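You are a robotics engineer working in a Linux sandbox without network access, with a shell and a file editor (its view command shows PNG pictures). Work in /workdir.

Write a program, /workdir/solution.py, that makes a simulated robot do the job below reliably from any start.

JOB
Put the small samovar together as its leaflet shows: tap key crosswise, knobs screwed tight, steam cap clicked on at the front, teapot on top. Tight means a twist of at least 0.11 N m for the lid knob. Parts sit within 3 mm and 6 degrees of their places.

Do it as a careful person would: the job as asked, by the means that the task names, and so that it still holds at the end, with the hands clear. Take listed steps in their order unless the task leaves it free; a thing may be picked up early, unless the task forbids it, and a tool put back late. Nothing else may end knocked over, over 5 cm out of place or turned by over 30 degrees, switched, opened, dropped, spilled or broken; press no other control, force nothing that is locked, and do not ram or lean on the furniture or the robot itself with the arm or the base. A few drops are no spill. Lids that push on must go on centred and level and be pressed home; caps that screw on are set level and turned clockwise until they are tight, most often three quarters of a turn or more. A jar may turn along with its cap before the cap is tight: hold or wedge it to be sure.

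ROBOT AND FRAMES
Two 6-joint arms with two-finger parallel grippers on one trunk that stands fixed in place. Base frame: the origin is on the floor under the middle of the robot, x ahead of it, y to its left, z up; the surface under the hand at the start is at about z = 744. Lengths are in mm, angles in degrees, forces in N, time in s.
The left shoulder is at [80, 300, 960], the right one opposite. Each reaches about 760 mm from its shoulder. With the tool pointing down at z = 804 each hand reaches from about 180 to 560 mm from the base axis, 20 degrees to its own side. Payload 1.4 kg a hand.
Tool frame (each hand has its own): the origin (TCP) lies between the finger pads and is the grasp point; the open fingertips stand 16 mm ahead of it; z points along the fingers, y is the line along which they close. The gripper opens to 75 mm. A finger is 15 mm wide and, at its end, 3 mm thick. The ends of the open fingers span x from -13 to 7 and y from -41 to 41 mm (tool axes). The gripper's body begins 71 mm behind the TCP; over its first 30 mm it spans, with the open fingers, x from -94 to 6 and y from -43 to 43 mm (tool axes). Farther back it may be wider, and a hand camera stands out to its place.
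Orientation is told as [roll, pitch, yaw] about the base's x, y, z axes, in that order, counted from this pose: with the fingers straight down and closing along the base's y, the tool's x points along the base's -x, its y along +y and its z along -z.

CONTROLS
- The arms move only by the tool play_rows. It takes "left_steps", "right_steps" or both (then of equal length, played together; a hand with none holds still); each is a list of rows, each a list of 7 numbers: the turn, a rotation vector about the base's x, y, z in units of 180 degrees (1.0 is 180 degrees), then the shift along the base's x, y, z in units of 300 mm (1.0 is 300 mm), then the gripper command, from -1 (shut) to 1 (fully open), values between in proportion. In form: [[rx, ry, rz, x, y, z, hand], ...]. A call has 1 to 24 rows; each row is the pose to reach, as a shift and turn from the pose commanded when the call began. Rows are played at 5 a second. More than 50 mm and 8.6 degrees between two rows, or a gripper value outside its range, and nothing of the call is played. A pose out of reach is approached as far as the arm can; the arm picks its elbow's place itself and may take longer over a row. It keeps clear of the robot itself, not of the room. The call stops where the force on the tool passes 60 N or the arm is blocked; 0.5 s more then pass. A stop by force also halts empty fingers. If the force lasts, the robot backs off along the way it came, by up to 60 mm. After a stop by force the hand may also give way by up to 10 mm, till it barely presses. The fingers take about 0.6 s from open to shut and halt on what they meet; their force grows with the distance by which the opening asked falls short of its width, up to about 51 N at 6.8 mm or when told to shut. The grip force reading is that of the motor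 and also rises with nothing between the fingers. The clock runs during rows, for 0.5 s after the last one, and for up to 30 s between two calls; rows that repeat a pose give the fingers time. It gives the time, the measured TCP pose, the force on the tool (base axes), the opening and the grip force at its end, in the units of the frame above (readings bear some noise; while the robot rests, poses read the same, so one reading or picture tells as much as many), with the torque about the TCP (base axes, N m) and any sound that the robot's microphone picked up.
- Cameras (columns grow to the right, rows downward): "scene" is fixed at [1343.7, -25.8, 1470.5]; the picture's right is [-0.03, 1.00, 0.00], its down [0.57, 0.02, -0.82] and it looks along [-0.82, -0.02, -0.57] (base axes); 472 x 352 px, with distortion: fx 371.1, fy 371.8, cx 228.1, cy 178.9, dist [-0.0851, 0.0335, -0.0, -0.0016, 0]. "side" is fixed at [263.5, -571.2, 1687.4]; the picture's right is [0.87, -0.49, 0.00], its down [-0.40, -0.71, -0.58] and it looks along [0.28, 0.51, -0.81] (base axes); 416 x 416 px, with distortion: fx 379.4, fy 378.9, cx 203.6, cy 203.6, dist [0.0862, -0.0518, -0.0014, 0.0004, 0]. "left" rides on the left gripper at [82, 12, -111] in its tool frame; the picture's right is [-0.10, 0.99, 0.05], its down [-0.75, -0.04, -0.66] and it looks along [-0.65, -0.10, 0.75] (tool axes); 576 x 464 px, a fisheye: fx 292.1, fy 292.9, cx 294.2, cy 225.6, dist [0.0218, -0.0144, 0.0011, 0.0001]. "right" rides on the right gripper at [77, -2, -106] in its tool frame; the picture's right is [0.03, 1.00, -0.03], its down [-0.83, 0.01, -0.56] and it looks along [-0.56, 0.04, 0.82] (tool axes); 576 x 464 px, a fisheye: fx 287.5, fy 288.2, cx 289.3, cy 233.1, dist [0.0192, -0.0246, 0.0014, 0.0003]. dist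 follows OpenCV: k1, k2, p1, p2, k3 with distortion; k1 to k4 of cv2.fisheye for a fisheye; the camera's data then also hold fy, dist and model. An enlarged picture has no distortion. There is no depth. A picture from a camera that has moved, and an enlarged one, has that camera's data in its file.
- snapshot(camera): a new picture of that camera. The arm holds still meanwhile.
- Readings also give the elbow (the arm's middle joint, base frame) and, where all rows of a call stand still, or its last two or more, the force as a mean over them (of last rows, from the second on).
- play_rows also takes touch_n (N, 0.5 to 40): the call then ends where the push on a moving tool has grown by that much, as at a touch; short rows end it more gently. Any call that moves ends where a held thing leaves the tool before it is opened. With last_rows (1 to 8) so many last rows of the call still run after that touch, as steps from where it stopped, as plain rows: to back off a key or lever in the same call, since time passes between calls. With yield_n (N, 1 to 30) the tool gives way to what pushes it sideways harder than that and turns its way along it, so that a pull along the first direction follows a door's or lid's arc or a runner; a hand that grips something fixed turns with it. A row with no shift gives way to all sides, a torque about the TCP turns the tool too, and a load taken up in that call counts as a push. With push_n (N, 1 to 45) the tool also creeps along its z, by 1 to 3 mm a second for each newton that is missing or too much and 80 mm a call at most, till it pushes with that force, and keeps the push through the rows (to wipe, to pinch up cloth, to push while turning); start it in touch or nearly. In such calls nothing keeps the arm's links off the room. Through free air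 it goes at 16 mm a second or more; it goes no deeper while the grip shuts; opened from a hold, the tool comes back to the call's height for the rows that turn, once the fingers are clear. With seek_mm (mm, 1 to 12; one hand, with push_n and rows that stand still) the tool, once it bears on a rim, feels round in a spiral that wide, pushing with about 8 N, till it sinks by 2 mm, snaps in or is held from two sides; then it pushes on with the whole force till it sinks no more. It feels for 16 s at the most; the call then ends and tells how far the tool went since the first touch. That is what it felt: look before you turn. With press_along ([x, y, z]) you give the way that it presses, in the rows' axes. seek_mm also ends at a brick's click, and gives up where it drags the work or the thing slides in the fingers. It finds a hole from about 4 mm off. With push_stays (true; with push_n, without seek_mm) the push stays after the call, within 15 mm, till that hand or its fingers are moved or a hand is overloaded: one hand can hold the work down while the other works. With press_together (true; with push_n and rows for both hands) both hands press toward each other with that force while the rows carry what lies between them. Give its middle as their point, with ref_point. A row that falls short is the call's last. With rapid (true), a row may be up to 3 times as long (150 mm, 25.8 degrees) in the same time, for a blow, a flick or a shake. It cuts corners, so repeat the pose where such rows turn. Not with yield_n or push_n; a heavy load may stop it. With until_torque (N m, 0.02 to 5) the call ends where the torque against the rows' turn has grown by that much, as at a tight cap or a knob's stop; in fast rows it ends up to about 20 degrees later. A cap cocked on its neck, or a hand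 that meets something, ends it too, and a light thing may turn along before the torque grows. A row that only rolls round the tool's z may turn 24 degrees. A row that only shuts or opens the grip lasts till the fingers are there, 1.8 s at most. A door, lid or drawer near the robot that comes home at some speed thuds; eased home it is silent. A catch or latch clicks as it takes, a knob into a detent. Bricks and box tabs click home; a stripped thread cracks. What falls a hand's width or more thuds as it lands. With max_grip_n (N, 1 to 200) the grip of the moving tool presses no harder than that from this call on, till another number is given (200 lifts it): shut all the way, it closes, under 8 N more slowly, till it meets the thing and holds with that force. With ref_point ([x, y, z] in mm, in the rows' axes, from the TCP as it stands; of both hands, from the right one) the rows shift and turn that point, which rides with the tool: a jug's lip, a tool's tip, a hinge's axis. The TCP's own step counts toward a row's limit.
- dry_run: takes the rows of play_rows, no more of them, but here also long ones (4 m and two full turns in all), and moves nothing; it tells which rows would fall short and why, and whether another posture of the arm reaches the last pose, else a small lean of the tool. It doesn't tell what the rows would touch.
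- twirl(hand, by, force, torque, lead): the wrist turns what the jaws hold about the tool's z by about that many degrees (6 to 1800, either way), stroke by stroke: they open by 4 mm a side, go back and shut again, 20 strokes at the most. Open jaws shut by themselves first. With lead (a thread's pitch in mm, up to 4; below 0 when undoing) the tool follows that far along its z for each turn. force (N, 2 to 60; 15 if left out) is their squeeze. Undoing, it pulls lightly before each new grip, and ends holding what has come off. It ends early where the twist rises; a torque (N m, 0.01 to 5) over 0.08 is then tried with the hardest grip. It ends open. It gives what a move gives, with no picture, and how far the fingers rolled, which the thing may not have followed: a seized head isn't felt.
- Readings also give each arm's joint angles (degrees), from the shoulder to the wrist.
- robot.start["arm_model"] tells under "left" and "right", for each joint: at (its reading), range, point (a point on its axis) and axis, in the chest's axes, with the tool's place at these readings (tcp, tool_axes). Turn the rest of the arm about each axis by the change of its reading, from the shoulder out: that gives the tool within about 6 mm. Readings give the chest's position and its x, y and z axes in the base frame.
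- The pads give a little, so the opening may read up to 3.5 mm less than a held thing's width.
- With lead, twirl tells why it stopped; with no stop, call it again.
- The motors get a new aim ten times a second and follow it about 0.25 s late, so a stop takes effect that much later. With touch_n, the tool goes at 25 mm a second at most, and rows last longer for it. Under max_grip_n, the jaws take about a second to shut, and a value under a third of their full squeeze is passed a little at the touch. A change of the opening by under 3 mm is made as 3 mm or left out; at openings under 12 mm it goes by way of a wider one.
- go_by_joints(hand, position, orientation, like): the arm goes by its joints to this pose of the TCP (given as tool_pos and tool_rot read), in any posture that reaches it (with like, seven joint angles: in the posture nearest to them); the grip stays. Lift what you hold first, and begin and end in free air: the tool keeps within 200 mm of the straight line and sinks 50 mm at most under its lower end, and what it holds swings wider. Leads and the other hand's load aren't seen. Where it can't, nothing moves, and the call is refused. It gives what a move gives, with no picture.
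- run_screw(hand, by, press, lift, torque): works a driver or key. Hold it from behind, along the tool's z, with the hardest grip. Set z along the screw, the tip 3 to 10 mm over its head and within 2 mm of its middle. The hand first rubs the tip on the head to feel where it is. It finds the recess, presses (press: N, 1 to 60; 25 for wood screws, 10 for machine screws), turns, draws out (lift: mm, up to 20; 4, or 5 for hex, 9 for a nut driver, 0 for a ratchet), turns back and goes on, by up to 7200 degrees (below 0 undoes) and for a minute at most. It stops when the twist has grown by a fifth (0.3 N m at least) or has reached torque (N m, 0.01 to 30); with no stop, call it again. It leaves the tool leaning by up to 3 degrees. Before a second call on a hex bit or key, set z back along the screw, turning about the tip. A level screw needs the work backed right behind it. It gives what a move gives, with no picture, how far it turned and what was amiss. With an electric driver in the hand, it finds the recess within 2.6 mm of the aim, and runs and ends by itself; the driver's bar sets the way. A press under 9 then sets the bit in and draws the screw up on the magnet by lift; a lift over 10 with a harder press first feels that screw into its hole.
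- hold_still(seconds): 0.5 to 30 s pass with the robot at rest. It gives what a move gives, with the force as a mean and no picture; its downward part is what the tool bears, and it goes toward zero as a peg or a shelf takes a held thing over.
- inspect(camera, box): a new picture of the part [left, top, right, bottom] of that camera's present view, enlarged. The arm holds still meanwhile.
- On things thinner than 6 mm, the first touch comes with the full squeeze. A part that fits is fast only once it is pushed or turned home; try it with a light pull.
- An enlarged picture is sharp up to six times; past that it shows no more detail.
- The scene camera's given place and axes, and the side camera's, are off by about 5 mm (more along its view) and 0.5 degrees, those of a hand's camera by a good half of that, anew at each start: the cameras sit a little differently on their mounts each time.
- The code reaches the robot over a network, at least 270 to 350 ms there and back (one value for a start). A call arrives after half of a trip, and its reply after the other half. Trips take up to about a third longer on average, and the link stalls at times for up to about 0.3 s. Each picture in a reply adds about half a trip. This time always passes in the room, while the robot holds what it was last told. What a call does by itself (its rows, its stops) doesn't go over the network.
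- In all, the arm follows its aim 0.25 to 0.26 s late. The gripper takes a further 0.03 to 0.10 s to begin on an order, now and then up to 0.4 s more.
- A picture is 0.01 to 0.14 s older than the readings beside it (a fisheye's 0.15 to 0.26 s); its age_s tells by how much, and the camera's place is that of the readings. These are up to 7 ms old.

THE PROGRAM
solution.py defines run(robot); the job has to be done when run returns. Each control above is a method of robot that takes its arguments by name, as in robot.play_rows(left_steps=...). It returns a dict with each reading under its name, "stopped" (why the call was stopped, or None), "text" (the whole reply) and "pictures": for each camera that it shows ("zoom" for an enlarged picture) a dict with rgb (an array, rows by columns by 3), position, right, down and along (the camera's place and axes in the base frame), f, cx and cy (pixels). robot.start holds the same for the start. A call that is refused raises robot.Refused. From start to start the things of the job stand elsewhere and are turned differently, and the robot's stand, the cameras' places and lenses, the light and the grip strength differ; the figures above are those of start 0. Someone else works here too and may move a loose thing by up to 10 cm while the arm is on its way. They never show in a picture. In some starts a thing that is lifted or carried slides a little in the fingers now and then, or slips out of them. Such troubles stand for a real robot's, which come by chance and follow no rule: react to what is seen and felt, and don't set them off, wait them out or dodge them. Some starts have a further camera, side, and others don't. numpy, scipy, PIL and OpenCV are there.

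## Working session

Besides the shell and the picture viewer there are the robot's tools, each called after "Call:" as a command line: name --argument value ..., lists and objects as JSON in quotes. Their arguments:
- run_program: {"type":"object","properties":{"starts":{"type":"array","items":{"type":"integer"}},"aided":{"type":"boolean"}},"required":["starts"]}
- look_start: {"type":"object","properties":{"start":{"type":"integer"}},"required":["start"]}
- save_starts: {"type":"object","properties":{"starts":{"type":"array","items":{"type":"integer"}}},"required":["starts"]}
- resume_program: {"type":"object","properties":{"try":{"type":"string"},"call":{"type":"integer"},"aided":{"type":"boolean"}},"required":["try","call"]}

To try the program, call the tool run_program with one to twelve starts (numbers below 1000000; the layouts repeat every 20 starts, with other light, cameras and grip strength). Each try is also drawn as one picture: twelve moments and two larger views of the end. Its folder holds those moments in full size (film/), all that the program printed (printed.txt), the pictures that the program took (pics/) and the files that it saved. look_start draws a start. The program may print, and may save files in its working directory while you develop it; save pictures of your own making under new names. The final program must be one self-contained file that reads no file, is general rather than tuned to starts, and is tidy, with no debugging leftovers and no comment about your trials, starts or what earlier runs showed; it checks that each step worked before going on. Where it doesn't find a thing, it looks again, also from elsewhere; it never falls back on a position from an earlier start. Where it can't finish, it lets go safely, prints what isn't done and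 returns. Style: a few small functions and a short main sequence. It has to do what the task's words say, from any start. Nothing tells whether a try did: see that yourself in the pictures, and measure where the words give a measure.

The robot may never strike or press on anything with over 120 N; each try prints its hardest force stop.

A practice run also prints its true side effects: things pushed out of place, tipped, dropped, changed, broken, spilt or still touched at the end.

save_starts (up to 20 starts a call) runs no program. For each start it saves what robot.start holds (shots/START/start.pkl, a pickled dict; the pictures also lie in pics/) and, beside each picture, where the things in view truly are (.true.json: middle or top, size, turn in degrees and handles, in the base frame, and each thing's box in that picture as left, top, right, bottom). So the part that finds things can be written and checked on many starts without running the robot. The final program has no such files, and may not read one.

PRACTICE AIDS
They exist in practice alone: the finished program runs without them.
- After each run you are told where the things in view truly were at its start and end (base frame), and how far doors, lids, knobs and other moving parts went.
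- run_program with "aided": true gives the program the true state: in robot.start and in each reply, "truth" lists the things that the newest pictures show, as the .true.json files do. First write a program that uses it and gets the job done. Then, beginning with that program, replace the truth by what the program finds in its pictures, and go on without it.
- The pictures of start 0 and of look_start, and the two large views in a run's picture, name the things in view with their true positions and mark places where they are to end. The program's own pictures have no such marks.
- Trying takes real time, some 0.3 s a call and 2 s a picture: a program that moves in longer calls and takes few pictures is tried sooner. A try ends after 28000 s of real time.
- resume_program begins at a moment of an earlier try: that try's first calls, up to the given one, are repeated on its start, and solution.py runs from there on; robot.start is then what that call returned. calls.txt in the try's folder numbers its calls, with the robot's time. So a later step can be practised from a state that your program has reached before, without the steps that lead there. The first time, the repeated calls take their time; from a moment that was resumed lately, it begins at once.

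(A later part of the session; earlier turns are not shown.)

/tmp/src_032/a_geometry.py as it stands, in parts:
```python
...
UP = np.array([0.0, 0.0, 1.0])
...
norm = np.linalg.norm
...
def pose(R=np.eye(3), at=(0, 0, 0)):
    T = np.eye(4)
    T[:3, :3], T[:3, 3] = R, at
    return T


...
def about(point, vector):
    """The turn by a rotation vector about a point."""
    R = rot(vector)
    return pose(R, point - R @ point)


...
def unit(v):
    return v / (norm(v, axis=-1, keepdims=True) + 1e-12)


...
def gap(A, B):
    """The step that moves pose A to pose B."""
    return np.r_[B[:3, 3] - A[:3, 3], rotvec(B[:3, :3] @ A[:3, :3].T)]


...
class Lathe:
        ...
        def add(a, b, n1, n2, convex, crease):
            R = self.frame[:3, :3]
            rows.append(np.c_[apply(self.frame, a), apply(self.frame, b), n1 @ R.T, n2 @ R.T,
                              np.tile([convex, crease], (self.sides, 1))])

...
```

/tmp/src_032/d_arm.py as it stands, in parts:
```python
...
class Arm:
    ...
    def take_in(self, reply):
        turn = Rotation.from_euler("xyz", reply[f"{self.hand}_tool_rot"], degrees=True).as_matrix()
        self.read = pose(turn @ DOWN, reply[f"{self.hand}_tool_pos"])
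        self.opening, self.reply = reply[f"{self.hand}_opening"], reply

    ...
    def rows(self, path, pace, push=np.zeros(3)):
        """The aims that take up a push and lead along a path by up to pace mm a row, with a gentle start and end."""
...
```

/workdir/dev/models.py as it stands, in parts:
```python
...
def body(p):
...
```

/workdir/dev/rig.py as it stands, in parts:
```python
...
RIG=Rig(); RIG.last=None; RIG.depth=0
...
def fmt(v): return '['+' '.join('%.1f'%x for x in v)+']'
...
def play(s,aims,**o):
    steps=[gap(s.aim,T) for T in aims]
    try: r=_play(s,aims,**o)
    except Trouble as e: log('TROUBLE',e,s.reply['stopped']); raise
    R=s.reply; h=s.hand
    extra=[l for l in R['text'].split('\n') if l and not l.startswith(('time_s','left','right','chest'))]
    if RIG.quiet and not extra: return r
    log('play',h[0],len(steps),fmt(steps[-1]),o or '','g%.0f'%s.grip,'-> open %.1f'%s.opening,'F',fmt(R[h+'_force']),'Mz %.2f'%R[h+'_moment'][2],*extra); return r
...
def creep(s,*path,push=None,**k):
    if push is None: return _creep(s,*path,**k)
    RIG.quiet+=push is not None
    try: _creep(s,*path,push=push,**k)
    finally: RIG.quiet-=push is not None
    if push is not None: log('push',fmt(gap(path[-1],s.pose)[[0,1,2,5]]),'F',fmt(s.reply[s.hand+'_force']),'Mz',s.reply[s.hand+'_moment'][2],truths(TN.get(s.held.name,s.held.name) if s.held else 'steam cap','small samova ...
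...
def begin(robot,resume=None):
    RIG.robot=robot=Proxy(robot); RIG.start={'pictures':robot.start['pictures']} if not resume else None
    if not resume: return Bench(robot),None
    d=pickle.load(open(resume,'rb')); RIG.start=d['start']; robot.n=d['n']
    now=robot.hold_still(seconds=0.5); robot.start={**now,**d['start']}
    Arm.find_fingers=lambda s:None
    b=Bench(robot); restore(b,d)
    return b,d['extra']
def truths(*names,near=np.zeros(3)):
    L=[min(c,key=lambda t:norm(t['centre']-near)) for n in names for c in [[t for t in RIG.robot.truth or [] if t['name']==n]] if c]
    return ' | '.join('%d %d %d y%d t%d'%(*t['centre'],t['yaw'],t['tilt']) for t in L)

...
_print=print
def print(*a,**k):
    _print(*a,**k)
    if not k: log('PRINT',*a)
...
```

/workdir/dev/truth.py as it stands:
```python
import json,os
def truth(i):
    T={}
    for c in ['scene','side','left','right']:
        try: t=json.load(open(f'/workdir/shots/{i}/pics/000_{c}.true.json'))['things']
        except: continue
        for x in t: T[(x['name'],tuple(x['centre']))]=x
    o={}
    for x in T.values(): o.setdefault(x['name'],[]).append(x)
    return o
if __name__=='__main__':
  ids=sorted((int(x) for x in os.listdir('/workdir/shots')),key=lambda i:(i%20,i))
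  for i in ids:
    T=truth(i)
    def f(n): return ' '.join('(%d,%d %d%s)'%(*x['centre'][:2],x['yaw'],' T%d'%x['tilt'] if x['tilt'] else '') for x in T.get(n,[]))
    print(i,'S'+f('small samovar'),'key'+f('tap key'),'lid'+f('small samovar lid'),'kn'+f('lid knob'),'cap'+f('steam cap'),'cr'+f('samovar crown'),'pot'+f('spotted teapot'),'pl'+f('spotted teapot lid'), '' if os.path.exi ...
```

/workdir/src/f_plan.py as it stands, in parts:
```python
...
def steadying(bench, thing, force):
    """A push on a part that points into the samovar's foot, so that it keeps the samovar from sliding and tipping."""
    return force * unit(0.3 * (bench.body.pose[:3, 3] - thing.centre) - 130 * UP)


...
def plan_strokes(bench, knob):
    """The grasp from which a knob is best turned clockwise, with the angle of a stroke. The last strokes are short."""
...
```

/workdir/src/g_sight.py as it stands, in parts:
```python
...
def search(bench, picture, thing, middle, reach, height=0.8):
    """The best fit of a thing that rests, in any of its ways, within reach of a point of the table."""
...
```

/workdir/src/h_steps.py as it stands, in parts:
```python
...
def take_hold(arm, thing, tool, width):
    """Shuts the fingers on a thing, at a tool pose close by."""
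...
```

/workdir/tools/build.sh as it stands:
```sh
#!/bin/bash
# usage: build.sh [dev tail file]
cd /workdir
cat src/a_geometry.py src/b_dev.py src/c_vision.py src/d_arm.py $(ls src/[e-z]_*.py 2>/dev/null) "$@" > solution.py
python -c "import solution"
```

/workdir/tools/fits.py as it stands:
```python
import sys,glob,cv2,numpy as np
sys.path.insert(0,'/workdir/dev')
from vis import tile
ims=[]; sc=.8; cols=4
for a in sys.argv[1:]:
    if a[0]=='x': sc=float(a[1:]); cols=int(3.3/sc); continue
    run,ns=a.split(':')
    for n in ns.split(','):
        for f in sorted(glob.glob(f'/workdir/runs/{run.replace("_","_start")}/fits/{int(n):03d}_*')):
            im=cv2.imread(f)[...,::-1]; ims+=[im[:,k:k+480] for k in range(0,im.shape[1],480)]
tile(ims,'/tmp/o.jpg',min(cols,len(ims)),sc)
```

```bash
cd /workdir; grep -h "push" runs/033_start92/trace.txt | awk '$1>=345 && $1<=375' | sed 's/  */ /g' | cut -c1-170; echo; grep -h "push" runs/033_start62/trace.txt | awk '$1>=308 && $1<=335' | sed 's/  */ /g' | cut -c1-170; echo;  grep -h "push" runs/033_start64/trace.txt | awk '$1>=265 && $1<=272' | sed 's/  */ /g' | cut -c1-170
```

```text
345 push [-3.4 -4.3 -3.4 -0.3] F [-0.7 1.8 16.8] Mz 0.01 513 -176 917 y118 t0 | 496 -226 901 y-109 t0 | 466 -219 839 y-102 t0
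346 push [-3.3 -4.3 -3.6 0.0] F [1.1 0.6 16.4] Mz 0.09 513 -176 917 y111 t0 | 496 -226 901 y-109 t0 | 466 -219 839 y-102 t0
347 push [-3.4 -4.3 -3.5 0.1] F [-2.6 0.4 16.6] Mz 0.02 513 -176 916 y103 t0 | 496 -226 901 y-109 t0 | 466 -219 839 y-102 t0
348 push [-3.0 -4.3 -3.7 0.2] F [1.3 0.6 17.4] Mz 0.03 514 -176 916 y95 t0 | 496 -226 901 y-110 t0 | 466 -219 839 y-102 t0
349 push [0.9 -6.6 -4.3 0.6] F [-4.4 -0.3 14.5] Mz 0.09 518 -178 916 y88 t0 | 496 -226 901 y-115 t0 | 465 -219 839 y-103 t0
350 push [4.5 -7.1 -4.5 0.4] F [0.5 0.6 14.8] Mz 0.11 523 -181 916 y80 t0 | 494 -225 901 y-123 t0 | 464 -218 839 y-104 t0
351 push [7.2 -9.9 -4.7 0.3] F [2.9 -0.3 15.5] Mz 0.16 525 -184 916 y74 t0 | 492 -225 901 y-129 t0 | 462 -217 839 y-106 t0
352 push [6.8 -10.5 -5.0 0.1] F [-2.6 -2.4 13.8] Mz 0.16 525 -185 916 y72 t0 | 490 -225 901 y-131 t0 | 461 -216 839 y-107 t0
353 push [6.6 -10.4 -5.3 -0.1] F [2.4 -0.2 15.1] Mz 0.14 525 -185 916 y72 t0 | 490 -225 901 y-131 t0 | 461 -216 839 y-107 t0
354 push [6.7 -9.8 -5.6 -0.5] F [1.0 -0.8 14.6] Mz 0.07 525 -185 916 y72 t0 | 490 -225 901 y-131 t0 | 461 -216 839 y-107 t0
355 push [6.6 -10.0 -6.1 -0.5] F [3.1 0.4 15.2] Mz 0.04 525 -185 916 y72 t0 | 490 -225 901 y-131 t0 | 461 -216 839 y-107 t0
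363 push [0.0 -5.3 -3.5 0.5] F [0.1 0.4 16.8] Mz 0.18 521 -182 916 y77 t0 | 490 -225 901 y-126 t0 | 460 -216 839 y-107 t0
364 push [1.1 -5.5 -4.3 0.5] F [-3.8 -1.2 13.5] Mz 0.13 522 -183 916 y75 t0 | 490 -225 901 y-128 t0 | 460 -216 839 y-108 t0
365 push [2.3 -6.8 -4.5 0.1] F [-0.4 0.2 15.2] Mz 0.11 523 -184 916 y74 t0 | 489 -225 901 y-129 t0 | 459 -216 839 y-108 t0
366 push [2.2 -6.3 -5.2 -0.0] F [3.8 0.6 16.3] Mz 0.09 523 -184 916 y74 t0 | 489 -225 901 y-129 t0 | 459 -216 839 y-108 t0
367 push [2.5 -6.7 -6.0 -0.4] F [-3.1 -1.7 14.6] Mz 0.07 523 -184 916 y74 t0 | 489 -225 901 y-129 t0 | 459 -216 839 y-108 t0
368 push [2.8 -6.9 -6.3 0.1] F [3.0 0.3 15.5] Mz 0.07 523 -184 916 y73 t0 | 489 -225 901 y-130 t0 | 459 -216 839 y-108 t0
369 push [3.2 -9.7 -6.9 0.4] F [-0.2 -1.9 13.4] Mz 0.29 522 -186 916 y70 t0 | 486 -225 901 y-133 t0 | 457 -215 839 y-110 t0

308 push [-1.9 -5.6 -5.1 -0.4] F [2.1 2.2 17.2] Mz 0.01 570 -140 914 y-165 t0 | 570 -193 899 y-90 t0 | 538 -189 837 y-95 t0
309 push [-1.7 -6.4 -5.2 -0.4] F [0.4 1.0 16.9] Mz 0.09 570 -141 914 y-173 t0 | 569 -194 899 y-91 t0 | 537 -190 837 y-95 t0
310 push [-0.5 -6.6 -5.2 -0.1] F [1.7 0.5 16.7] Mz 0.09 571 -141 914 y179 t0 | 569 -194 899 y-92 t0 | 537 -190 837 y-95 t0
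311 push [-0.9 -7.4 -5.3 -0.6] F [-1.2 -0.1 16.3] Mz 0.0 571 -143 914 y171 t0 | 565 -195 899 y-97 t0 | 534 -192 837 y-96 t0
312 push [1.1 -7.6 -4.8 -0.2] F [1.1 0.7 16.0] Mz 0.1 573 -144 914 y163 t0 | 564 -196 899 y-101 t0 | 533 -192 837 y-97 t0
322 push [-3.0 -5.8 -4.6 -0.1] F [1.8 -0.5 16.4] Mz 0.09 573 -146 914 y156 t0 | 560 -198 899 y-104 t0 | 529 -193 837 y-98 t0
323 push [-0.9 -9.5 -4.6 -1.1] F [1.0 -0.4 17.0] Mz 0.05 574 -150 914 y148 t0 | 554 -199 899 y-113 t0 | 523 -193 837 y-102 t0
324 push [-0.6 -10.5 -4.7 -0.9] F [-0.6 -2.4 16.1] Mz 0.13 573 -150 914 y140 t0 | 547 -196 899 y-120 t0 | 517 -187 837 y-108 t0
325 push [0.1 -12.2 -4.5 -1.4] F [0.6 -0.5 15.2] Mz 0.01 574 -151 914 y136 t0 | 544 -195 899 y-125 t0 | 514 -184 837 y-110 t0
326 push [-0.3 -12.0 -4.3 -1.0] F [-2.2 -1.3 15.4] Mz 0.07 572 -150 914 y128 t0 | 537 -189 899 y-132 t0 | 508 -176 837 y-116 t0
327 push [-0.6 -11.3 -4.6 -0.7] F [-2.1 -3.3 14.6] Mz 0.1 571 -148 914 y121 t0 | 530 -182 899 y-140 t0 | 504 -166 837 y-123 t0
335 push [-2.0 -8.0 -4.6 -0.5] F [1.3 -0.4 17.7] Mz 0.1 573 -154 914 y114 t0 | 528 -183 899 y-147 t0 | 503 -166 837 y-124 t0

265 push [-1.3 -2.3 -3.1 -0.2] F [-0.5 0.0 16.2] Mz 0.02 450 -188 910 y168 t0 | 445 -240 894 y-95 t0 | 414 -239 832 y-93 t0
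266 push [-1.2 -2.6 -3.0 0.3] F [-0.1 0.1 16.1] Mz 0.07 450 -188 910 y161 t0 | 445 -240 894 y-95 t0 | 414 -239 832 y-93 t0
267 push [-1.3 -2.8 -3.3 0.4] F [0.4 0.9 16.1] Mz 0.08 450 -188 909 y153 t0 | 445 -240 894 y-95 t0 | 414 -239 832 y-93 t0
268 push [-1.4 -2.6 -3.2 0.9] F [0.8 0.1 16.0] Mz 0.13 450 -188 909 y145 t0 | 445 -240 894 y-95 t0 | 414 -239 832 y-93 t0
269 push [-0.9 -2.9 -3.0 3.0] F [3.1 -0.5 16.5] Mz 0.43 450 -188 909 y144 t0 | 444 -240 894 y-97 t0 | 413 -238 832 y-94 t0
```

```bash
cd /workdir && awk '$1>=296 && $1<=322' runs/033_start62/trace.txt | grep -v push | sed 's/  */ /g' | cut -c1-150; cat dev/mkcp.py; cat dev/r2.py
```

```text
296 see r lid 0.64/362 off [-1.0 -1.5 -4.3] slack [-0.1 -0.6 -1.5 0.0] err[2.4 5.5 -2.9] yaw-0 tilt0/0
297 see r lid knob 1 0.65/521 off [-1.3 -1.3 -4.4] slack [-0.1 -0.7 -1.4 -0.0] err[2.6 5.3 -2.1] yaw0 tilt0/0
297 MISFIT lid knob 1 [-0.1 0.3 0.2 0.0] true 569 -138 914 y-157 t0 / 571 -191 899 y-88 t0 / 538 -189 837 y-95 t0
297 plan_strokes lid knob 1 right lean 30 cost 20.8 40
298 play r 2 [-2.4 1.4 0.1 0.2 0.2 3.3] g37 -> open 36.7 F [5.2 1.5 2.6] Mz -0.06
299 see r lid 0.63/366 off [-1.0 -1.4 -4.3] slack [-0.1 -0.7 -1.4 -0.0] err[2.4 5.5 -2.9] yaw-0 tilt0/0
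300 see r lid knob 1 0.61/567 off [-1.1 -1.3 -4.3] slack [-0.1 -0.7 -1.4 -0.0] err[2.7 5.5 -2.4] yaw0 tilt0/0
300 MISFIT lid knob 1 [0.0 0.5 -0.0 0.0] true 569 -138 914 y-157 t0 / 571 -191 899 y-88 t0 / 538 -189 837 y-95 t0
301 play r 3 [4.8 5.7 -43.5 -0.0 -0.0 0.0] g37 -> open 36.7 F [-8.4 -3.1 -3.1] Mz 0.04
302 settle r x1 left [-0.4 1.0 1.8 0.0 -0.1 0.1] sag [-0.2 -0.8 0.6] 
303 see r lid knob 1 0.69/523 off [-1.5 -1.4 -4.6] slack [-0.1 -0.7 -1.4 -0.1] err[2.7 5.5 -2.4] yaw0 tilt0/0
304 play r 15 [0.7 0.5 -1.7 -0.0 -0.0 -0.0] g37 -> open 36.7 F [1.1 0.0 0.2] Mz 0.01
305 settle r x1 left [0.5 0.8 1.2 -0.0 -0.2 0.2] sag [-0.2 -0.8 0.6] 
306 play r 1 [0.0 0.0 0.0 0.0 0.0 0.0] {'max_grip_n': 200.0} g0 -> open 22.0 F [-2.1 -0.5 0.2] Mz -0.02
313 play r 17 [64.1 22.2 78.3 6.7 -19.0 0.2] g0 -> open 22.0 F [1.1 0.0 1.5] Mz -0.05
314 play r 1 [0.0 0.0 0.0 0.0 0.0 0.0] g37 -> open 37.1 F [-0.2 0.0 -0.8] Mz -0.02
315 play r 8 [1.8 4.6 4.8 1.2 0.6 40.4] g37 -> open 37.1 F [8.6 2.9 2.9] Mz -0.09
316 see r lid knob 1 0.65/523 off [-1.6 -1.4 -4.6] slack [-0.1 -0.7 -1.4 -0.1] err[3.0 3.8 -2.7] yaw0 tilt0/0
319 settle r x3 left [-0.1 -0.1 -0.4 0.0 0.0 0.1] sag [-0.7 0.3 1.8] 
320 play r 1 [0.0 0.0 0.0 0.0 0.0 0.0] {'max_grip_n': 200.0} g0 -> open 21.2 F [-2.3 -1.5 0.3] Mz 0.03
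import sys,pickle,glob
d='/workdir/runs/'+sys.argv[1].replace('_','_start'); n=int(sys.argv[2]); f=open(d+'/log.pks','rb'); st=None
while 1:
    try: e=pickle.load(f)
    except EOFError: break
    if e['call']=='case' and e['after']['n']==n: st=e['after']
c=pickle.load(open(sorted(glob.glob(d+'/cp_*.pkl'))[0],'rb'))
pickle.dump(dict(st,start=c['start'],extra={}),open(d+'/cp_%03d.pkl'%n,'wb')); print('ok')
def run(robot):
    b,_=begin(robot,'/workdir/runs/029_start13/cp_145.pkl'); k=b.knobs[0]; a=b.holder(k)
    now=a.pose@a.hold; goal=raised(k.goal@spin(gap(k.goal,now)[5]),k.rest); T=goal@inv(a.hold)
    y=T[:3,1]; x=np.cross(y,UP); RIG.quiet=1
    def show(*t):
        g=gap(T,a.pose); log('PROBE',*t,fmt([g[:3]@x,g[:3]@y,g[2]]),'F',fmt(a.reply['left_force']),a.reply['time_s'])
    for F,u,v in [(3,0,0),(3,2,0),(3,-2,0),(3,0,2),(3,0,-2),(3,-4,0),(1.5,0,0),(1.5,2,0),(1.5,0,2),(1.5,0,-2),(1.5,-4,0)]:
        U=shift(*(u*x+v*y))@T
        a.settle(raised(U,11),.6)
        a.creep(raised(U,5),push=-F*UP); show('down',F,u,v)
        for r in (1.2,2.4,3.6):
            if gap(T,a.pose)[2]<3: break
            a.creep(*[shift(*(rot(t*UP)@[r,0,0]))@raised(U,4) for t in range(0,400,20)],push=-F*UP,pace=1); show('ring',r)
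        a.creep(raised(U,0),push=-F*UP); show('end')
        a.ease(); a.move(raised(a.pose,14))
    see(b,a,b.lid,5,10)
```

```bash
cd /workdir && python dev/mkcp.py 033_62 303 && cat > dev/r3.py <<'E'
def run(robot):
    b,_=begin(robot,'/workdir/runs/033_start62/cp_303.pkl'); k=b.knobs[0]; m=plan_strokes(b,k); a=m.arm; RIG.quiet=1
    take_hold(a,k,k.pose@m.grasp,m.width); start=a.pose; F=steadying(b,k,18)
    def show(T,*t): _print(*t,fmt(gap(T,a.pose)[[0,1,2,5]]),'F',fmt(a.reply['right_force']),a.twist,a.reply['right_grip_force'],truths('lid knob','small samovar lid','small samovar',near=a.pose[:3,3]).replace(' t0',''))
    at=lambda t:about(k.centre,-t*UP)@start
    a.creep(start,push=F); show(start,'push')
    for t in range(8,57,8):
        a.play(a.rows([at(t-8),at(t-4),at(t)],4,F)); show(at(t),t)
    a.take_in(RIG.robot.hold_still(seconds=4)); show(at(t),'wait')
    a.play([a.aim]); show(at(t),'wait')
    a.creep(at(t),push=F); show(at(t),'quiver')
    a.creep(at(t),push=F); show(at(t),'quiver')
E
tools/build.sh dev/rig.py dev/r3.py
```

```text
ok
```

Call:
resume_program --try "033_start62" --call 303 --aided true

```text
start 62: the program ran to its end; ended at 949 s after 22 calls; force stops 0; side effects: sv knob0 is still touched; picture: runs/034_start62/film.png
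truly, at the start (base frame, mm): small samovar middle [538.0, -183.0, 837.0], turned -94.0 degrees; tap key middle [432.0, 33.0, 776.0], turned -173.0 degrees; small samovar lid middle [601.0, 60.0, 762.0], turned 92.0 degrees; samovar crown middle [558.0, -480.0, 765.0], turned 6.0 degrees; spotted teapot middle [431.0, -441.0, 776.0], turned -127.0 degrees; spotted teapot lid middle [508.0, -549.0, 761.0], turned -64.0 degrees; lid knob middle [431.0, 145.0, 764.0], turned -124.0 degrees; lid knob middle [403.0, 108.0, 764.0], turned 156.0 degrees; steam cap middle [433.0, -336.0, 756.0], turned -106.0 degrees; teapot board middle [473.0, -452.0, 743.0], turned -129.0 degrees; samovar lid board middle [524.0, 75.0, 752.0], turned -99.0 degrees; orange t-shirt middle [470.0, -739.0, 769.0], its own corners (two of the hem, then the upper outer ends) [[464.0, -818.0, 739.0], [465.0, -746.0, 739.0], [574.0, -703.0, 739.0], [387.0, -783.0, 739.0]], the middle of its top edge [504.0, -659.0, 742.0], 21% lying open
truly, at the end (base frame, mm): small samovar middle [524.0, -185.0, 837.0], turned -109.0 degrees; tap key middle [459.0, -162.0, 832.0], turned 71.0 degrees; small samovar lid middle [554.0, -195.0, 899.0], turned -113.0 degrees; samovar crown middle [558.0, -480.0, 765.0], turned 6.0 degrees; spotted teapot middle [431.0, -441.0, 776.0], turned -127.0 degrees; spotted teapot lid middle [508.0, -549.0, 761.0], turned -64.0 degrees; lid knob middle [574.0, -146.0, 914.0], turned 147.0 degrees; lid knob middle [403.0, 108.0, 764.0], turned 156.0 degrees; steam cap middle [433.0, -336.0, 756.0], turned -106.0 degrees; samovar lid board middle [524.0, 75.0, 752.0], turned -99.0 degrees; teapot board middle [473.0, -452.0, 743.0], turned -129.0 degrees; samovar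 leaflet middle [816.0, -418.0, 870.0], turned -96.0 degrees
push [-2.8 -4.9 -4.7 -0.7] F [0.3 0.6 17.1] -0.01 52.3 568 -140 914 y-157 | 571 -192 899 y-87 | 538 -189 837 y-95
8 [-2.7 -5.0 -4.6 0.2] F [6.6 2.7 18.7] 0.17 52.1 568 -140 914 y-164 | 571 -192 899 y-87 | 538 -189 837 y-95
16 [-2.5 -4.9 -4.7 0.6] F [1.9 0.6 17.6] 0.21 51.7 568 -140 914 y-172 | 571 -192 899 y-87 | 538 -189 837 y-95
24 [-1.9 -5.3 -4.7 1.0] F [-1.6 0.8 16.1] 0.16 51.3 569 -140 914 y-179 | 570 -193 899 y-89 | 538 -189 837 y-95
32 [-1.6 -4.5 -4.6 0.9] F [-2.5 -1.2 13.9] 0.23 52.4 569 -139 914 y172 | 570 -192 899 y-89 | 538 -189 837 y-95
40 [-0.5 -5.4 -4.5 0.7] F [-0.1 -1.0 15.3] 0.26 51.7 571 -142 914 y164 | 566 -194 899 y-96 | 535 -189 837 y-99
48 [1.7 -7.1 -4.4 0.6] F [1.7 -0.4 15.2] 0.22 52.4 574 -144 914 y156 | 561 -195 899 y-104 | 531 -188 837 y-103
56 [2.6 -8.9 -4.3 0.6] F [1.4 0.1 16.4] 0.2 52.0 574 -146 914 y148 | 555 -195 899 y-112 | 525 -185 837 y-108
wait [2.6 -8.8 -4.3 0.6] F [0.1 -1.2 15.0] 0.22 51.9 574 -146 914 y148 | 555 -195 899 y-112 | 525 -185 837 y-108
wait [2.6 -8.8 -4.3 0.6] F [0.4 -0.5 14.1] 0.22 52.4 574 -146 914 y148 | 555 -195 899 y-112 | 525 -185 837 y-108
quiver [2.6 -8.8 -4.4 -0.4] F [1.4 -0.4 16.7] 0.11 51.6 574 -146 914 y147 | 554 -195 899 y-113 | 525 -185 837 y-109
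quiver [2.6 -8.9 -4.6 -0.8] F [3.2 0.5 16.3] 0.07 52.1 574 -146 914 y147 | 554 -195 899 y-113 | 524 -185 837 y-109
```

```bash
cd /workdir && cat > dev/r3.py <<'E'
def run(robot):
    b,_=begin(robot,'/workdir/runs/033_start62/cp_303.pkl'); k=b.knobs[0]; m=plan_strokes(b,k); a=m.arm; RIG.quiet=1
    take_hold(a,k,k.pose@m.grasp,m.width); start=a.pose
    def show(T,*t): _print(*t,fmt(gap(T,a.pose)[[0,1,2,5]]),'F',fmt(a.reply['right_force']),a.reply['right_moment'],truths('small samovar lid','small samovar',near=a.pose[:3,3]).replace(' t0',''))
    rad=unit((b.body.pose[:3,3]-k.centre)*[1,1,0]); tan=np.cross(rad,UP)
    for P,r,t in [(18,0,0),(18,2,0),(18,4,0),(18,6,0),(18,2,0),(18,2,2),(18,2,4),(18,2,0),(18,2,-2),(18,2,-4)]:
        a.creep(start,push=-P*UP+r*rad+t*tan); show(start,P,r,t)
E
tools/build.sh dev/rig.py dev/r3.py
```

```text
(no output)
```

Call:
resume_program --try "033_start62" --call 303 --aided true

```text
start 62: the program ran to its end; ended at 961 s after 19 calls; force stops 0; side effects: sv knob0 is still touched; picture: runs/035_start62/film.png
truly, at the start (base frame, mm): small samovar middle [538.0, -183.0, 837.0], turned -94.0 degrees; tap key middle [432.0, 33.0, 776.0], turned -173.0 degrees; small samovar lid middle [601.0, 60.0, 762.0], turned 92.0 degrees; samovar crown middle [558.0, -480.0, 765.0], turned 6.0 degrees; spotted teapot middle [431.0, -441.0, 776.0], turned -127.0 degrees; spotted teapot lid middle [508.0, -549.0, 761.0], turned -64.0 degrees; lid knob middle [431.0, 145.0, 764.0], turned -124.0 degrees; lid knob middle [403.0, 108.0, 764.0], turned 156.0 degrees; steam cap middle [433.0, -336.0, 756.0], turned -106.0 degrees; teapot board middle [473.0, -452.0, 743.0], turned -129.0 degrees; samovar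 lid board middle [524.0, 75.0, 752.0], turned -99.0 degrees; orange t-shirt middle [470.0, -739.0, 769.0], its own corners (two of the hem, then the upper outer ends) [[464.0, -818.0, 739.0], [465.0, -746.0, 739.0], [574.0, -703.0, 739.0], [387.0, -783.0, 739.0]], the middle of its top edge [504.0, -659.0, 742.0], 21% lying open
truly, at the end (base frame, mm): small samovar middle [543.0, -199.0, 837.0], turned -96.0 degrees; tap key middle [474.0, -192.0, 832.0], turned 84.0 degrees; small samovar lid middle [576.0, -203.0, 899.0], turned -88.0 degrees; samovar crown middle [558.0, -480.0, 765.0], turned 6.0 degrees; spotted teapot middle [431.0, -441.0, 776.0], turned -127.0 degrees; spotted teapot lid middle [508.0, -549.0, 761.0], turned -64.0 degrees; lid knob middle [575.0, -150.0, 914.0], turned -160.0 degrees; lid knob middle [403.0, 108.0, 764.0], turned 156.0 degrees; steam cap middle [433.0, -336.0, 756.0], turned -106.0 degrees; samovar lid board middle [524.0, 75.0, 752.0], turned -99.0 degrees; teapot board middle [473.0, -452.0, 743.0], turned -129.0 degrees; samovar leaflet middle [816.0, -418.0, 870.0], turned -96.0 degrees
18 0 0 [-4.3 -1.7 -4.3 0.0] F [-1.4 -0.4 15.6] [0.11, -0.26, 0.0] 570 -190 899 y-87 | 538 -189 837 y-95
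18 2 0 [-4.6 -4.6 -4.3 -0.3] F [1.0 1.4 17.0] [0.17, 0.13, 0.07] 570 -192 899 y-87 | 538 -189 837 y-95
18 4 0 [-6.1 -9.0 -4.5 -0.6] F [-1.7 1.4 16.5] [0.25, -0.02, 0.01] 569 -195 899 y-86 | 537 -192 837 y-94
18 6 0 [-6.5 -18.9 -4.7 -1.9] F [-2.3 2.6 18.4] [0.4, -0.19, 0.08] 568 -205 899 y-86 | 536 -202 837 y-95
18 2 0 [-5.7 -14.9 -4.5 -1.6] F [-3.7 -0.2 16.0] [0.21, -0.14, -0.02] 569 -205 899 y-86 | 536 -202 837 y-95
18 2 2 [-9.0 -14.9 -4.8 -1.4] F [1.9 -0.3 17.5] [0.19, -0.08, 0.02] 567 -205 899 y-86 | 536 -202 837 y-95
18 2 4 [-12.9 -14.7 -5.0 -1.1] F [-3.6 -1.1 16.4] [0.24, -0.32, 0.02] 565 -205 899 y-85 | 534 -202 837 y-94
18 2 0 [-10.2 -16.8 -4.4 -1.4] F [-0.4 0.4 18.7] [0.15, 0.05, 0.01] 565 -205 899 y-84 | 533 -203 837 y-94
18 2 -2 [-3.5 -15.9 -4.4 -1.7] F [-1.6 0.7 18.3] [0.24, -0.06, -0.02] 570 -204 899 y-86 | 536 -201 837 y-95
18 2 -4 [5.3 -13.6 -4.5 -1.9] F [-5.0 -0.9 16.0] [0.48, 0.02, 0.03] 576 -203 899 y-88 | 543 -199 837 y-96
```

```bash
cd /workdir && cat > tools/ramp.py <<'E'
import sys,glob,re,numpy as np
rows=[]
for d in sorted(sum((glob.glob('/workdir/runs/%s*/trace.txt'%r) for r in sys.argv[1:]),[])):
    seq=[]
    for l in open(d):
        m=re.search(r'push \[(.*?)\] F \[(.*?)\] Mz (\S+) .*? y(-?\d+) t\d+ \| .*? y(-?\d+) t\d+ \| .*? y(-?\d+) t',l)
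        if m and float(m[2].split()[2])>11: seq.append((int(m[4])-int(m[5]),float(m[3]),float(m[1].split()[3])))
        if re.search('knob . seated',l): seq=[]
        if 'TIGHT' in l and seq:
            S=np.array(seq); a=(S[:,0]-S[-1,0]+180)%360-180
            rows+=list(np.c_[a,S[:,1],S[:,2]]); seq=[]
R=np.array(rows)
for lo,hi in((-3,1),(2,3),(4,6),(7,9),(10,13),(14,17),(18,22),(23,28),(29,36),(37,90)):
    s=R[(R[:,0]>=lo)&(R[:,0]<=hi)]; print(lo,hi,len(s),'Mz %.3f +- %.3f sd %.3f'%(s[:,1].mean(),s[:,1].std()/len(s)**.5,s[:,1].std()))
E
python tools/ramp.py 029 032 033
```

```text
-3 1 183 Mz 0.167 +- 0.007 sd 0.089
2 3 22 Mz 0.054 +- 0.012 sd 0.054
4 6 19 Mz 0.049 +- 0.011 sd 0.049
7 9 22 Mz 0.036 +- 0.011 sd 0.050
10 13 34 Mz 0.043 +- 0.009 sd 0.054
14 17 26 Mz 0.025 +- 0.007 sd 0.037
18 22 24 Mz 0.041 +- 0.009 sd 0.045
23 28 29 Mz -0.002 +- 0.007 sd 0.037
29 36 16 Mz 0.007 +- 0.008 sd 0.030
37 90 8 Mz -0.006 +- 0.016 sd 0.045
```

```bash
cd /workdir && cat > tools/tr.sh <<'E'
#!/bin/bash
# tr.sh run from to [grep]
awk -v a=$2 -v b=$3 '$1>=a && $1<=b' /workdir/runs/${1/_/_start}/trace.txt | grep -E "${4:-.}" | sed 's/  */ /g; s/ slack \[[^]]*\]//; s/ sag \[[^]]*\]//; s/ t0//g' | cut -c1-${5:-170}
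E
chmod +x tools/tr.sh; grep -n "PRINT" runs/033_start{61,64,74,88,89,93,87,62}/trace.txt | sed 's/runs.033_start//; s/.trace.txt:[0-9]*:/ /; s/  */ /g' | cut -c1-70; tools/tr.sh 033_61 369 420 'see|find|plan|MISF|nearby|samovar'
```

```text
61 211 PRINT lid knob 1: the fingers have missed it
61 379 PRINT lid knob 2: no grasp is in reach
61 398 PRINT lid knob 2: it is not where it was
61 424 PRINT lid knob 2: it is not where it was
61 447 PRINT lid knob 2: it is not where it was
61 464 PRINT lid knob 2: enough
61 464 PRINT Giving up enough
61 464 PRINT Not done: lid knob 2, steam cap, crown, teapot, teapot li
64 494 PRINT steam cap: it is not to be seen on its seat
64 509 PRINT steam cap: it is not to be seen on its seat
64 532 PRINT steam cap: it is not where it was
64 551 PRINT steam cap: it is not where it was
64 565 PRINT steam cap: enough
64 565 PRINT Giving up enough
64 565 PRINT Not done: steam cap, crown, teapot, teapot lid
74 189 PRINT lid knob 1: it is not to be seen from close by
74 547 PRINT lid knob 2: the right arm has stopped short: stopped in r
74 727 PRINT teapot: it has slipped out of the fingers
74 803 PRINT The samovar is put together.
88 559 PRINT lid knob 2: the right arm has stopped short: stopped in r
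88 900 PRINT steam cap: it does not sit straight
88 1183 PRINT The samovar is put together.
89 446 PRINT steam cap: the right arm has stopped short: stopped in ro
89 461 PRINT steam cap: the right arm has stopped short: stopped in ro
89 482 PRINT steam cap: the fingers have met something
89 501 PRINT steam cap: the right arm has stopped short: stopped in ro
89 513 PRINT steam cap: enough
89 513 PRINT Giving up enough
89 513 PRINT Not done: steam cap, crown, teapot, teapot lid
93 482 PRINT steam cap: it has not clicked on
93 536 PRINT steam cap: it has not clicked on
93 722 PRINT The samovar is put together.
87 36 PRINT tap key: the samovar is not where it was
87 630 PRINT The samovar is put together.
62 362 PRINT lid knob 1: the lid is not where it was
62 833 PRINT The samovar is put together.
373 see r lid 0.55/374 off [4.5 -4.1 -11.7] err[-7.4 -1.1 -9.8] yaw-0 tilt0/0
374 see r lid knob 1 0.72/560 off [4.7 -4.3 -11.7] err[-7.9 -0.1 -10.1] yaw0 tilt0/0
374 MISFIT lid knob 1 [-0.2 -0.0 0.2 0.0] true 434 -14 916 y144 / 450 37 900 y72 / 482 35 839 y88
374 plan lid knob 2 left lean -100 w 22.6 cost 22.5 stopover
377 see l lid knob 2 0.11/588 off [3.8 4.9 -15.4] err[83.2 106.3 -175.6] yaw0 tilt89/0
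378 nearby lid knob 2 False False
379 nearby lid knob 2 True err[74.1 78.6 -172.7] yaw0 tilt86/0
379 plan lid knob 2 left lean -130 w 22.6 cost inf 
387 samovar err[-8.3 1.5 -4.8] yaw-0 tilt0/0 level 728.6
392 find teapot 0.45 err[-6.4 0.3 -10.0] yaw-0 tilt0/0
392 find crown 0.60 err[-6.7 0.2 -10.4] yaw0 tilt1/0
392 find teapot lid 0.71 err[-6.9 0.6 -10.3] yaw0 tilt0/0
394 find lid knob 2 0.52 err[83.6 108.0 -175.6] yaw0 tilt89/0
394 find steam cap 0.60 err[-6.6 1.2 -9.9] yaw0 tilt0/0
394 plan lid knob 2 left lean -100 w 22.6 cost 23.2 stopover
396 see l lid knob 2 0.14/577 off [3.8 4.9 -15.4] err[83.6 108.0 -175.6] yaw0 tilt89/0
397 nearby lid knob 2 False False
398 nearby lid knob 2 False False
405 samovar err[-7.5 1.3 -4.7] yaw-1 tilt0/0 level 728.6
410 find teapot 0.44 err[-6.3 0.4 -10.0] yaw-0 tilt0/0
410 find crown 0.60 err[-6.7 0.2 -10.4] yaw0 tilt0/0
410 find teapot lid 0.71 err[-6.9 0.6 -10.3] yaw0 tilt0/0
414 find lid knob 2 0.40 err[177.4 149.1 -18.9] yaw0 tilt87/90
414 find steam cap 0.59 err[-6.5 1.2 -9.9] yaw0 tilt0/0
414 plan lid knob 2 left lean 50 w 22.6 cost 3.2 
416 see l lid knob 2 0.38/577 off [9.4 0.8 -32.3] err[177.4 149.1 -18.9] yaw0 tilt89/90
416 plan lid knob 2 left lean 60 w 22.6 cost 7.1 
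419 see l lid knob 2 0.38/576 off [9.4 0.8 -36.4] err[163.0 138.2 -18.9] yaw0 tilt92/90
419 plan lid knob 2 left lean -65 w 22.6 cost 8.5 
```

```bash
cd /workdir && tools/tr.sh 033_61 0 260 'knob.*(err|lean)|PRINT|TROUB' 140 | grep -v push | head -24; python tools/fits.py 033_61:377,379,416
```

```text
 17 find lid knob 1 0.39 err[177.6 149.9 -18.1] yaw0 tilt87/90
 17 find lid knob 2 0.24 err[6.0 -1.8 -3.4] yaw0 tilt0/90
200 plan lid knob 1 left lean 55 w 22.6 cost 2.2 
204 see l lid knob 1 0.27/519 off [10.9 -1.3 -13.7] err[177.6 148.9 -18.1] yaw0 tilt87/90
207 see l lid knob 1 0.29/546 off [8.9 -1.7 -8.0] err[177.6 148.9 -18.1] yaw0 tilt86/90
211 PRINT lid knob 1: the fingers have missed it
224 find lid knob 1 0.46 err[-5.7 1.3 -10.5] yaw0 tilt92/90
225 find lid knob 2 0.36 err[203.2 -184.7 -18.6] yaw0 tilt89/90
225 plan lid knob 1 left lean 65 w 22.6 cost 5.9 
227 see l lid knob 1 0.69/547 off [4.0 4.4 -12.4] err[-5.7 1.3 -10.5] yaw0 tilt92/90
230 see l lid knob 1 0.68/572 off [4.0 5.3 -12.3] err[-5.7 1.3 -10.5] yaw0 tilt92/90
255 plan_strokes lid knob 1 right lean 45 cost 4.2 120
```

View /tmp/o.jpg

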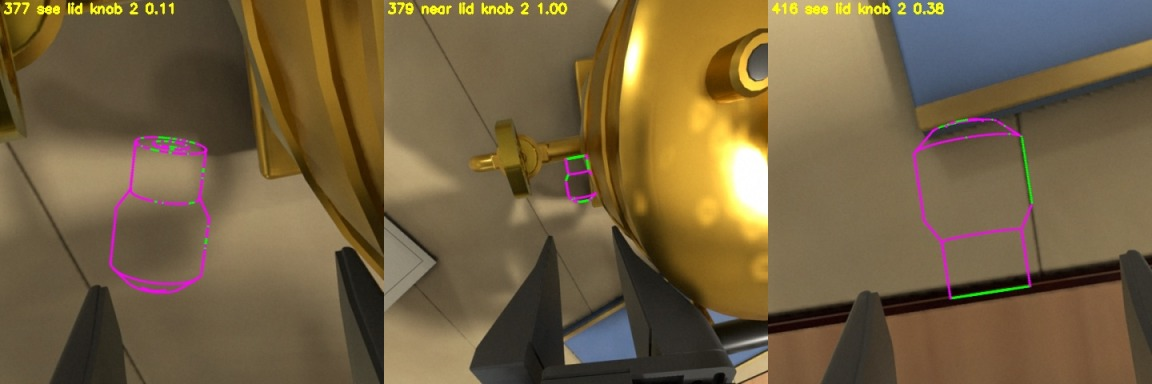

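```bash
cd /workdir && cat dev/t_find.py; cat dev/t_survey.py | head -40; cat > tools/matches.py <<'E'
import re,glob,sys,numpy as np,collections
S=collections.defaultdict(list)
for f in sorted(sum((glob.glob('/workdir/runs/%s*/trace.txt'%r) for r in sys.argv[1:]),[])):
    seated=set()
    for l in open(f):
        m=re.search('checkpoint (.*) seated',l)
        if m: seated.add(m[1])
        m=re.match(r'\s*\d+\s+(see .|find) (.*?) ([\d.]+)[/ ].*err\[(.*?)\].*tilt(\d+)/(\d+)',l)
        if m and m[2] not in seated and m[2]!='samovar':
            e=np.array(m[4].split(),float); ok=np.linalg.norm(e[:2])<32
            S[m[1][:4],re.sub(r' \d','',m[2]),'ghost' if not ok else 'true' if abs(int(m[5])-int(m[6]))<25 else 'tilt'].append(float(m[3]))
for k in sorted(S):
    v=sorted(S[k]); print(*k,len(v),'low',v[:5],'med',v[len(v)//2],'high',v[-3:])
E
python tools/matches.py 029 032 033
```

```text
import os; os.environ['OPENBLAS_NUM_THREADS']='1'
import sys; sys.path.insert(0,'/workdir/dev'); sys.path.insert(0,'/workdir')
import solution as S, numpy as np, time, glob, pickle
from proxy import read_log
from truth import truth
class Fake:
    def __init__(s,i): s.start=pickle.load(open(f'/workdir/shots/{i}/start.pkl','rb'))
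    def snapshot(s,camera): return s.start
TN={'samovar':'small samovar','lid board':'samovar lid board','lid':'small samovar lid','crown':'samovar crown','teapot':'spotted teapot','teapot lid':'spotted teapot lid','lid knob 1':'lid knob','lid knob 2':'lid knob'}
def err(T,thing,pose,off):
    L=T.get(TN.get(thing.name,thing.name))
    if not L: return None
    c=S.apply(pose,thing.shape.centre)-off; t=min(L,key=lambda t:S.norm(t['centre']-c))
    return c-t['centre'], S.wrap(S.heading(pose[:,0])-t['yaw'],thing.period) if thing.period and t['tilt']<5 else 0, S.angle_between(pose[:3,2],S.UP)-t['tilt']
if __name__=='__main__':
  for f in sorted(glob.glob('/workdir/runs/010_*/log.pks'))[int(sys.argv[1])::2]:
    i=int(f.split('start')[1].split('/')[0]); L=read_log(f); T=truth(i)
    for cam in sys.argv[2:]:
        b=S.Bench(Fake(i)); P={e['name']:S.Picture(e['pic']) for e in L if e['cam']==cam and 'pic' in e}; o=f'{i} {cam} '; off=np.zeros(3); t0=time.time()
        for th in [b.body,*b.boards,b.lid,b.pot,b.crown,b.pot_lid,*b.knobs,b.key,b.cap]:
            n=TN.get((th.home or th).name,(th.home or th).name)
            if n not in P or n not in T: continue
            mid=np.r_[T[n][0]['centre'][:2],b.level]
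            fit=S.search(b,P[n],th,mid,170 if th.grips else 40); e=err(T,th,fit.pose,off)
            if e is None: continue
            if th is b.body: off=e[0]; b.level=fit.pose[2,3]; e=(0*off,*e[1:])
            bad=S.norm(e[0])>9 or abs(e[1])>5 or abs(e[2])>12
            o+=f"{th.name[-5:].replace(' ','')}:{fit.match:.2f}"+(f"!({S.norm(e[0]):.0f},{e[1]:.0f},{e[2]:.0f})" if bad else '')+' '
            if bad:
                from models import draw
                pic=b.blocked(P[n],th); im=draw(pic,[(th.shape,fit.pose)],size=708); S.cv2.putText(im,f'{i} {th.name} {fit.match:.2f} {e[0].round()}',(4,20),0,.7,(255,0,0),2)
                S.cv2.imwrite(f'/tmp/bad/{i}_{cam}_{th.name.replace(" ","")}.png',im[...,::-1])
            if fit.match>.2: th.pose=fit.pose
        print(o,'%.0fs'%(time.time()-t0),flush=True)


from proxy import Proxy
def run(robot):
    robot=Proxy(robot); tr={t['name']:t for t in robot.truth}
    arms=[Arm(robot,h) for h in HANDS]
    for a in arms:
        robot.tag='fingers'; a.look(apply(a.pose,[0,0,0]),55)
        A=a.pose; up=aimed(heading(A[:3,3]-a.base),25,[*A[:2,3],1060])
        park=aimed(65*a.side,25,[230,300*a.side+a.side*330,1060])
        path=glide([A,up,aimed(30*a.side,25,[370,480*a.side,1060]),park],a.base); print(posture(a.base,path)[0].min().round(),a.follow(path,45),gap(a.pose,park).round(1))
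    for c in ('scene','side'):
        robot.tag='all'; lens=Lens(robot.snapshot(camera=c)['pictures'][c]); tr.update({t['name']:t for t in robot.truth})
        for n,r in (('small samovar',140),('samovar lid board',200),('teapot board',200)):
            robot.tag=n
            if n in tr: enlarge(robot,c,lens,apply(inv(lens.pose),tr[n]['centre']),r)
find crown true 100 low [0.46, 0.47, 0.47, 0.47, 0.47] med 0.59 high [0.64, 0.64, 0.66]
find lid ghost 3 low [0.08, 0.09, 0.09] med 0.09 high [0.08, 0.09, 0.09]
find lid true 57 low [0.03, 0.51, 0.51, 0.51, 0.52] med 0.59 high [0.65, 0.65, 0.66]
find lid knob ghost 22 low [1.0, 1.0, 1.0, 1.0, 1.0] med 2.0 high [2.0, 2.0, 2.0]
find lid knob tilt 6 low [2.0, 2.0, 2.0, 2.0, 2.0] med 2.0 high [2.0, 2.0, 2.0]
find lid knob true 115 low [1.0, 1.0, 1.0, 1.0, 1.0] med 2.0 high [2.0, 2.0, 2.0]
find steam cap true 93 low [0.44, 0.44, 0.45, 0.46, 0.46] med 0.58 high [0.66, 0.67, 0.67]
find tap key ghost 11 low [0.24, 0.25, 0.25, 0.26, 0.26] med 0.28 high [0.31, 0.33, 0.35]
find tap key tilt 2 low [0.26, 0.29] med 0.29 high [0.26, 0.29]
find tap key true 34 low [0.23, 0.35, 0.36, 0.36, 0.36] med 0.41 high [0.45, 0.45, 0.58]
find teapot ghost 7 low [0.0, 0.1, 0.11, 0.11, 0.14] med 0.11 high [0.14, 0.16, 0.17]
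find teapot tilt 1 low [0.22] med 0.22 high [0.22]
find teapot true 102 low [0.43, 0.43, 0.43, 0.44, 0.44] med 0.53 high [0.63, 0.63, 0.63]
find teapot lid true 114 low [0.54, 0.61, 0.61, 0.67, 0.67] med 0.76 high [0.86, 0.86, 0.86]
see  crown true 43 low [0.59, 0.65, 0.67, 0.68, 0.68] med 0.72 high [0.77, 0.78, 0.78]
see  lid true 84 low [0.47, 0.48, 0.48, 0.5, 0.5] med 0.59 high [0.68, 0.69, 0.69]
see  lid knob ghost 15 low [1.0, 1.0, 1.0, 1.0, 1.0] med 1.0 high [2.0, 2.0, 2.0]
see  lid knob tilt 2 low [2.0, 2.0] med 2.0 high [2.0, 2.0]
see  lid knob true 879 low [1.0, 1.0, 1.0, 1.0, 1.0] med 1.0 high [2.0, 2.0, 2.0]
see  steam cap true 61 low [0.56, 0.58, 0.6, 0.6, 0.6] med 0.73 high [0.86, 0.86, 0.88]
see  tap key ghost 9 low [0.09, 0.1, 0.14, 0.15, 0.16] med 0.16 high [0.17, 0.21, 0.22]
see  tap key tilt 2 low [0.1, 0.1] med 0.1 high [0.1, 0.1]
see  tap key true 76 low [0.23, 0.24, 0.33, 0.38, 0.4] med 0.46 high [0.54, 0.54, 0.55]
see  teapot ghost 2 low [0.39, 0.46] med 0.46 high [0.39, 0.46]
see  teapot true 56 low [0.31, 0.34, 0.38, 0.38, 0.39] med 0.47 high [0.53, 0.53, 0.54]
see  teapot lid true 37 low [0.44, 0.46, 0.47, 0.48, 0.49] med 0.56 high [0.61, 0.61, 0.63]
```

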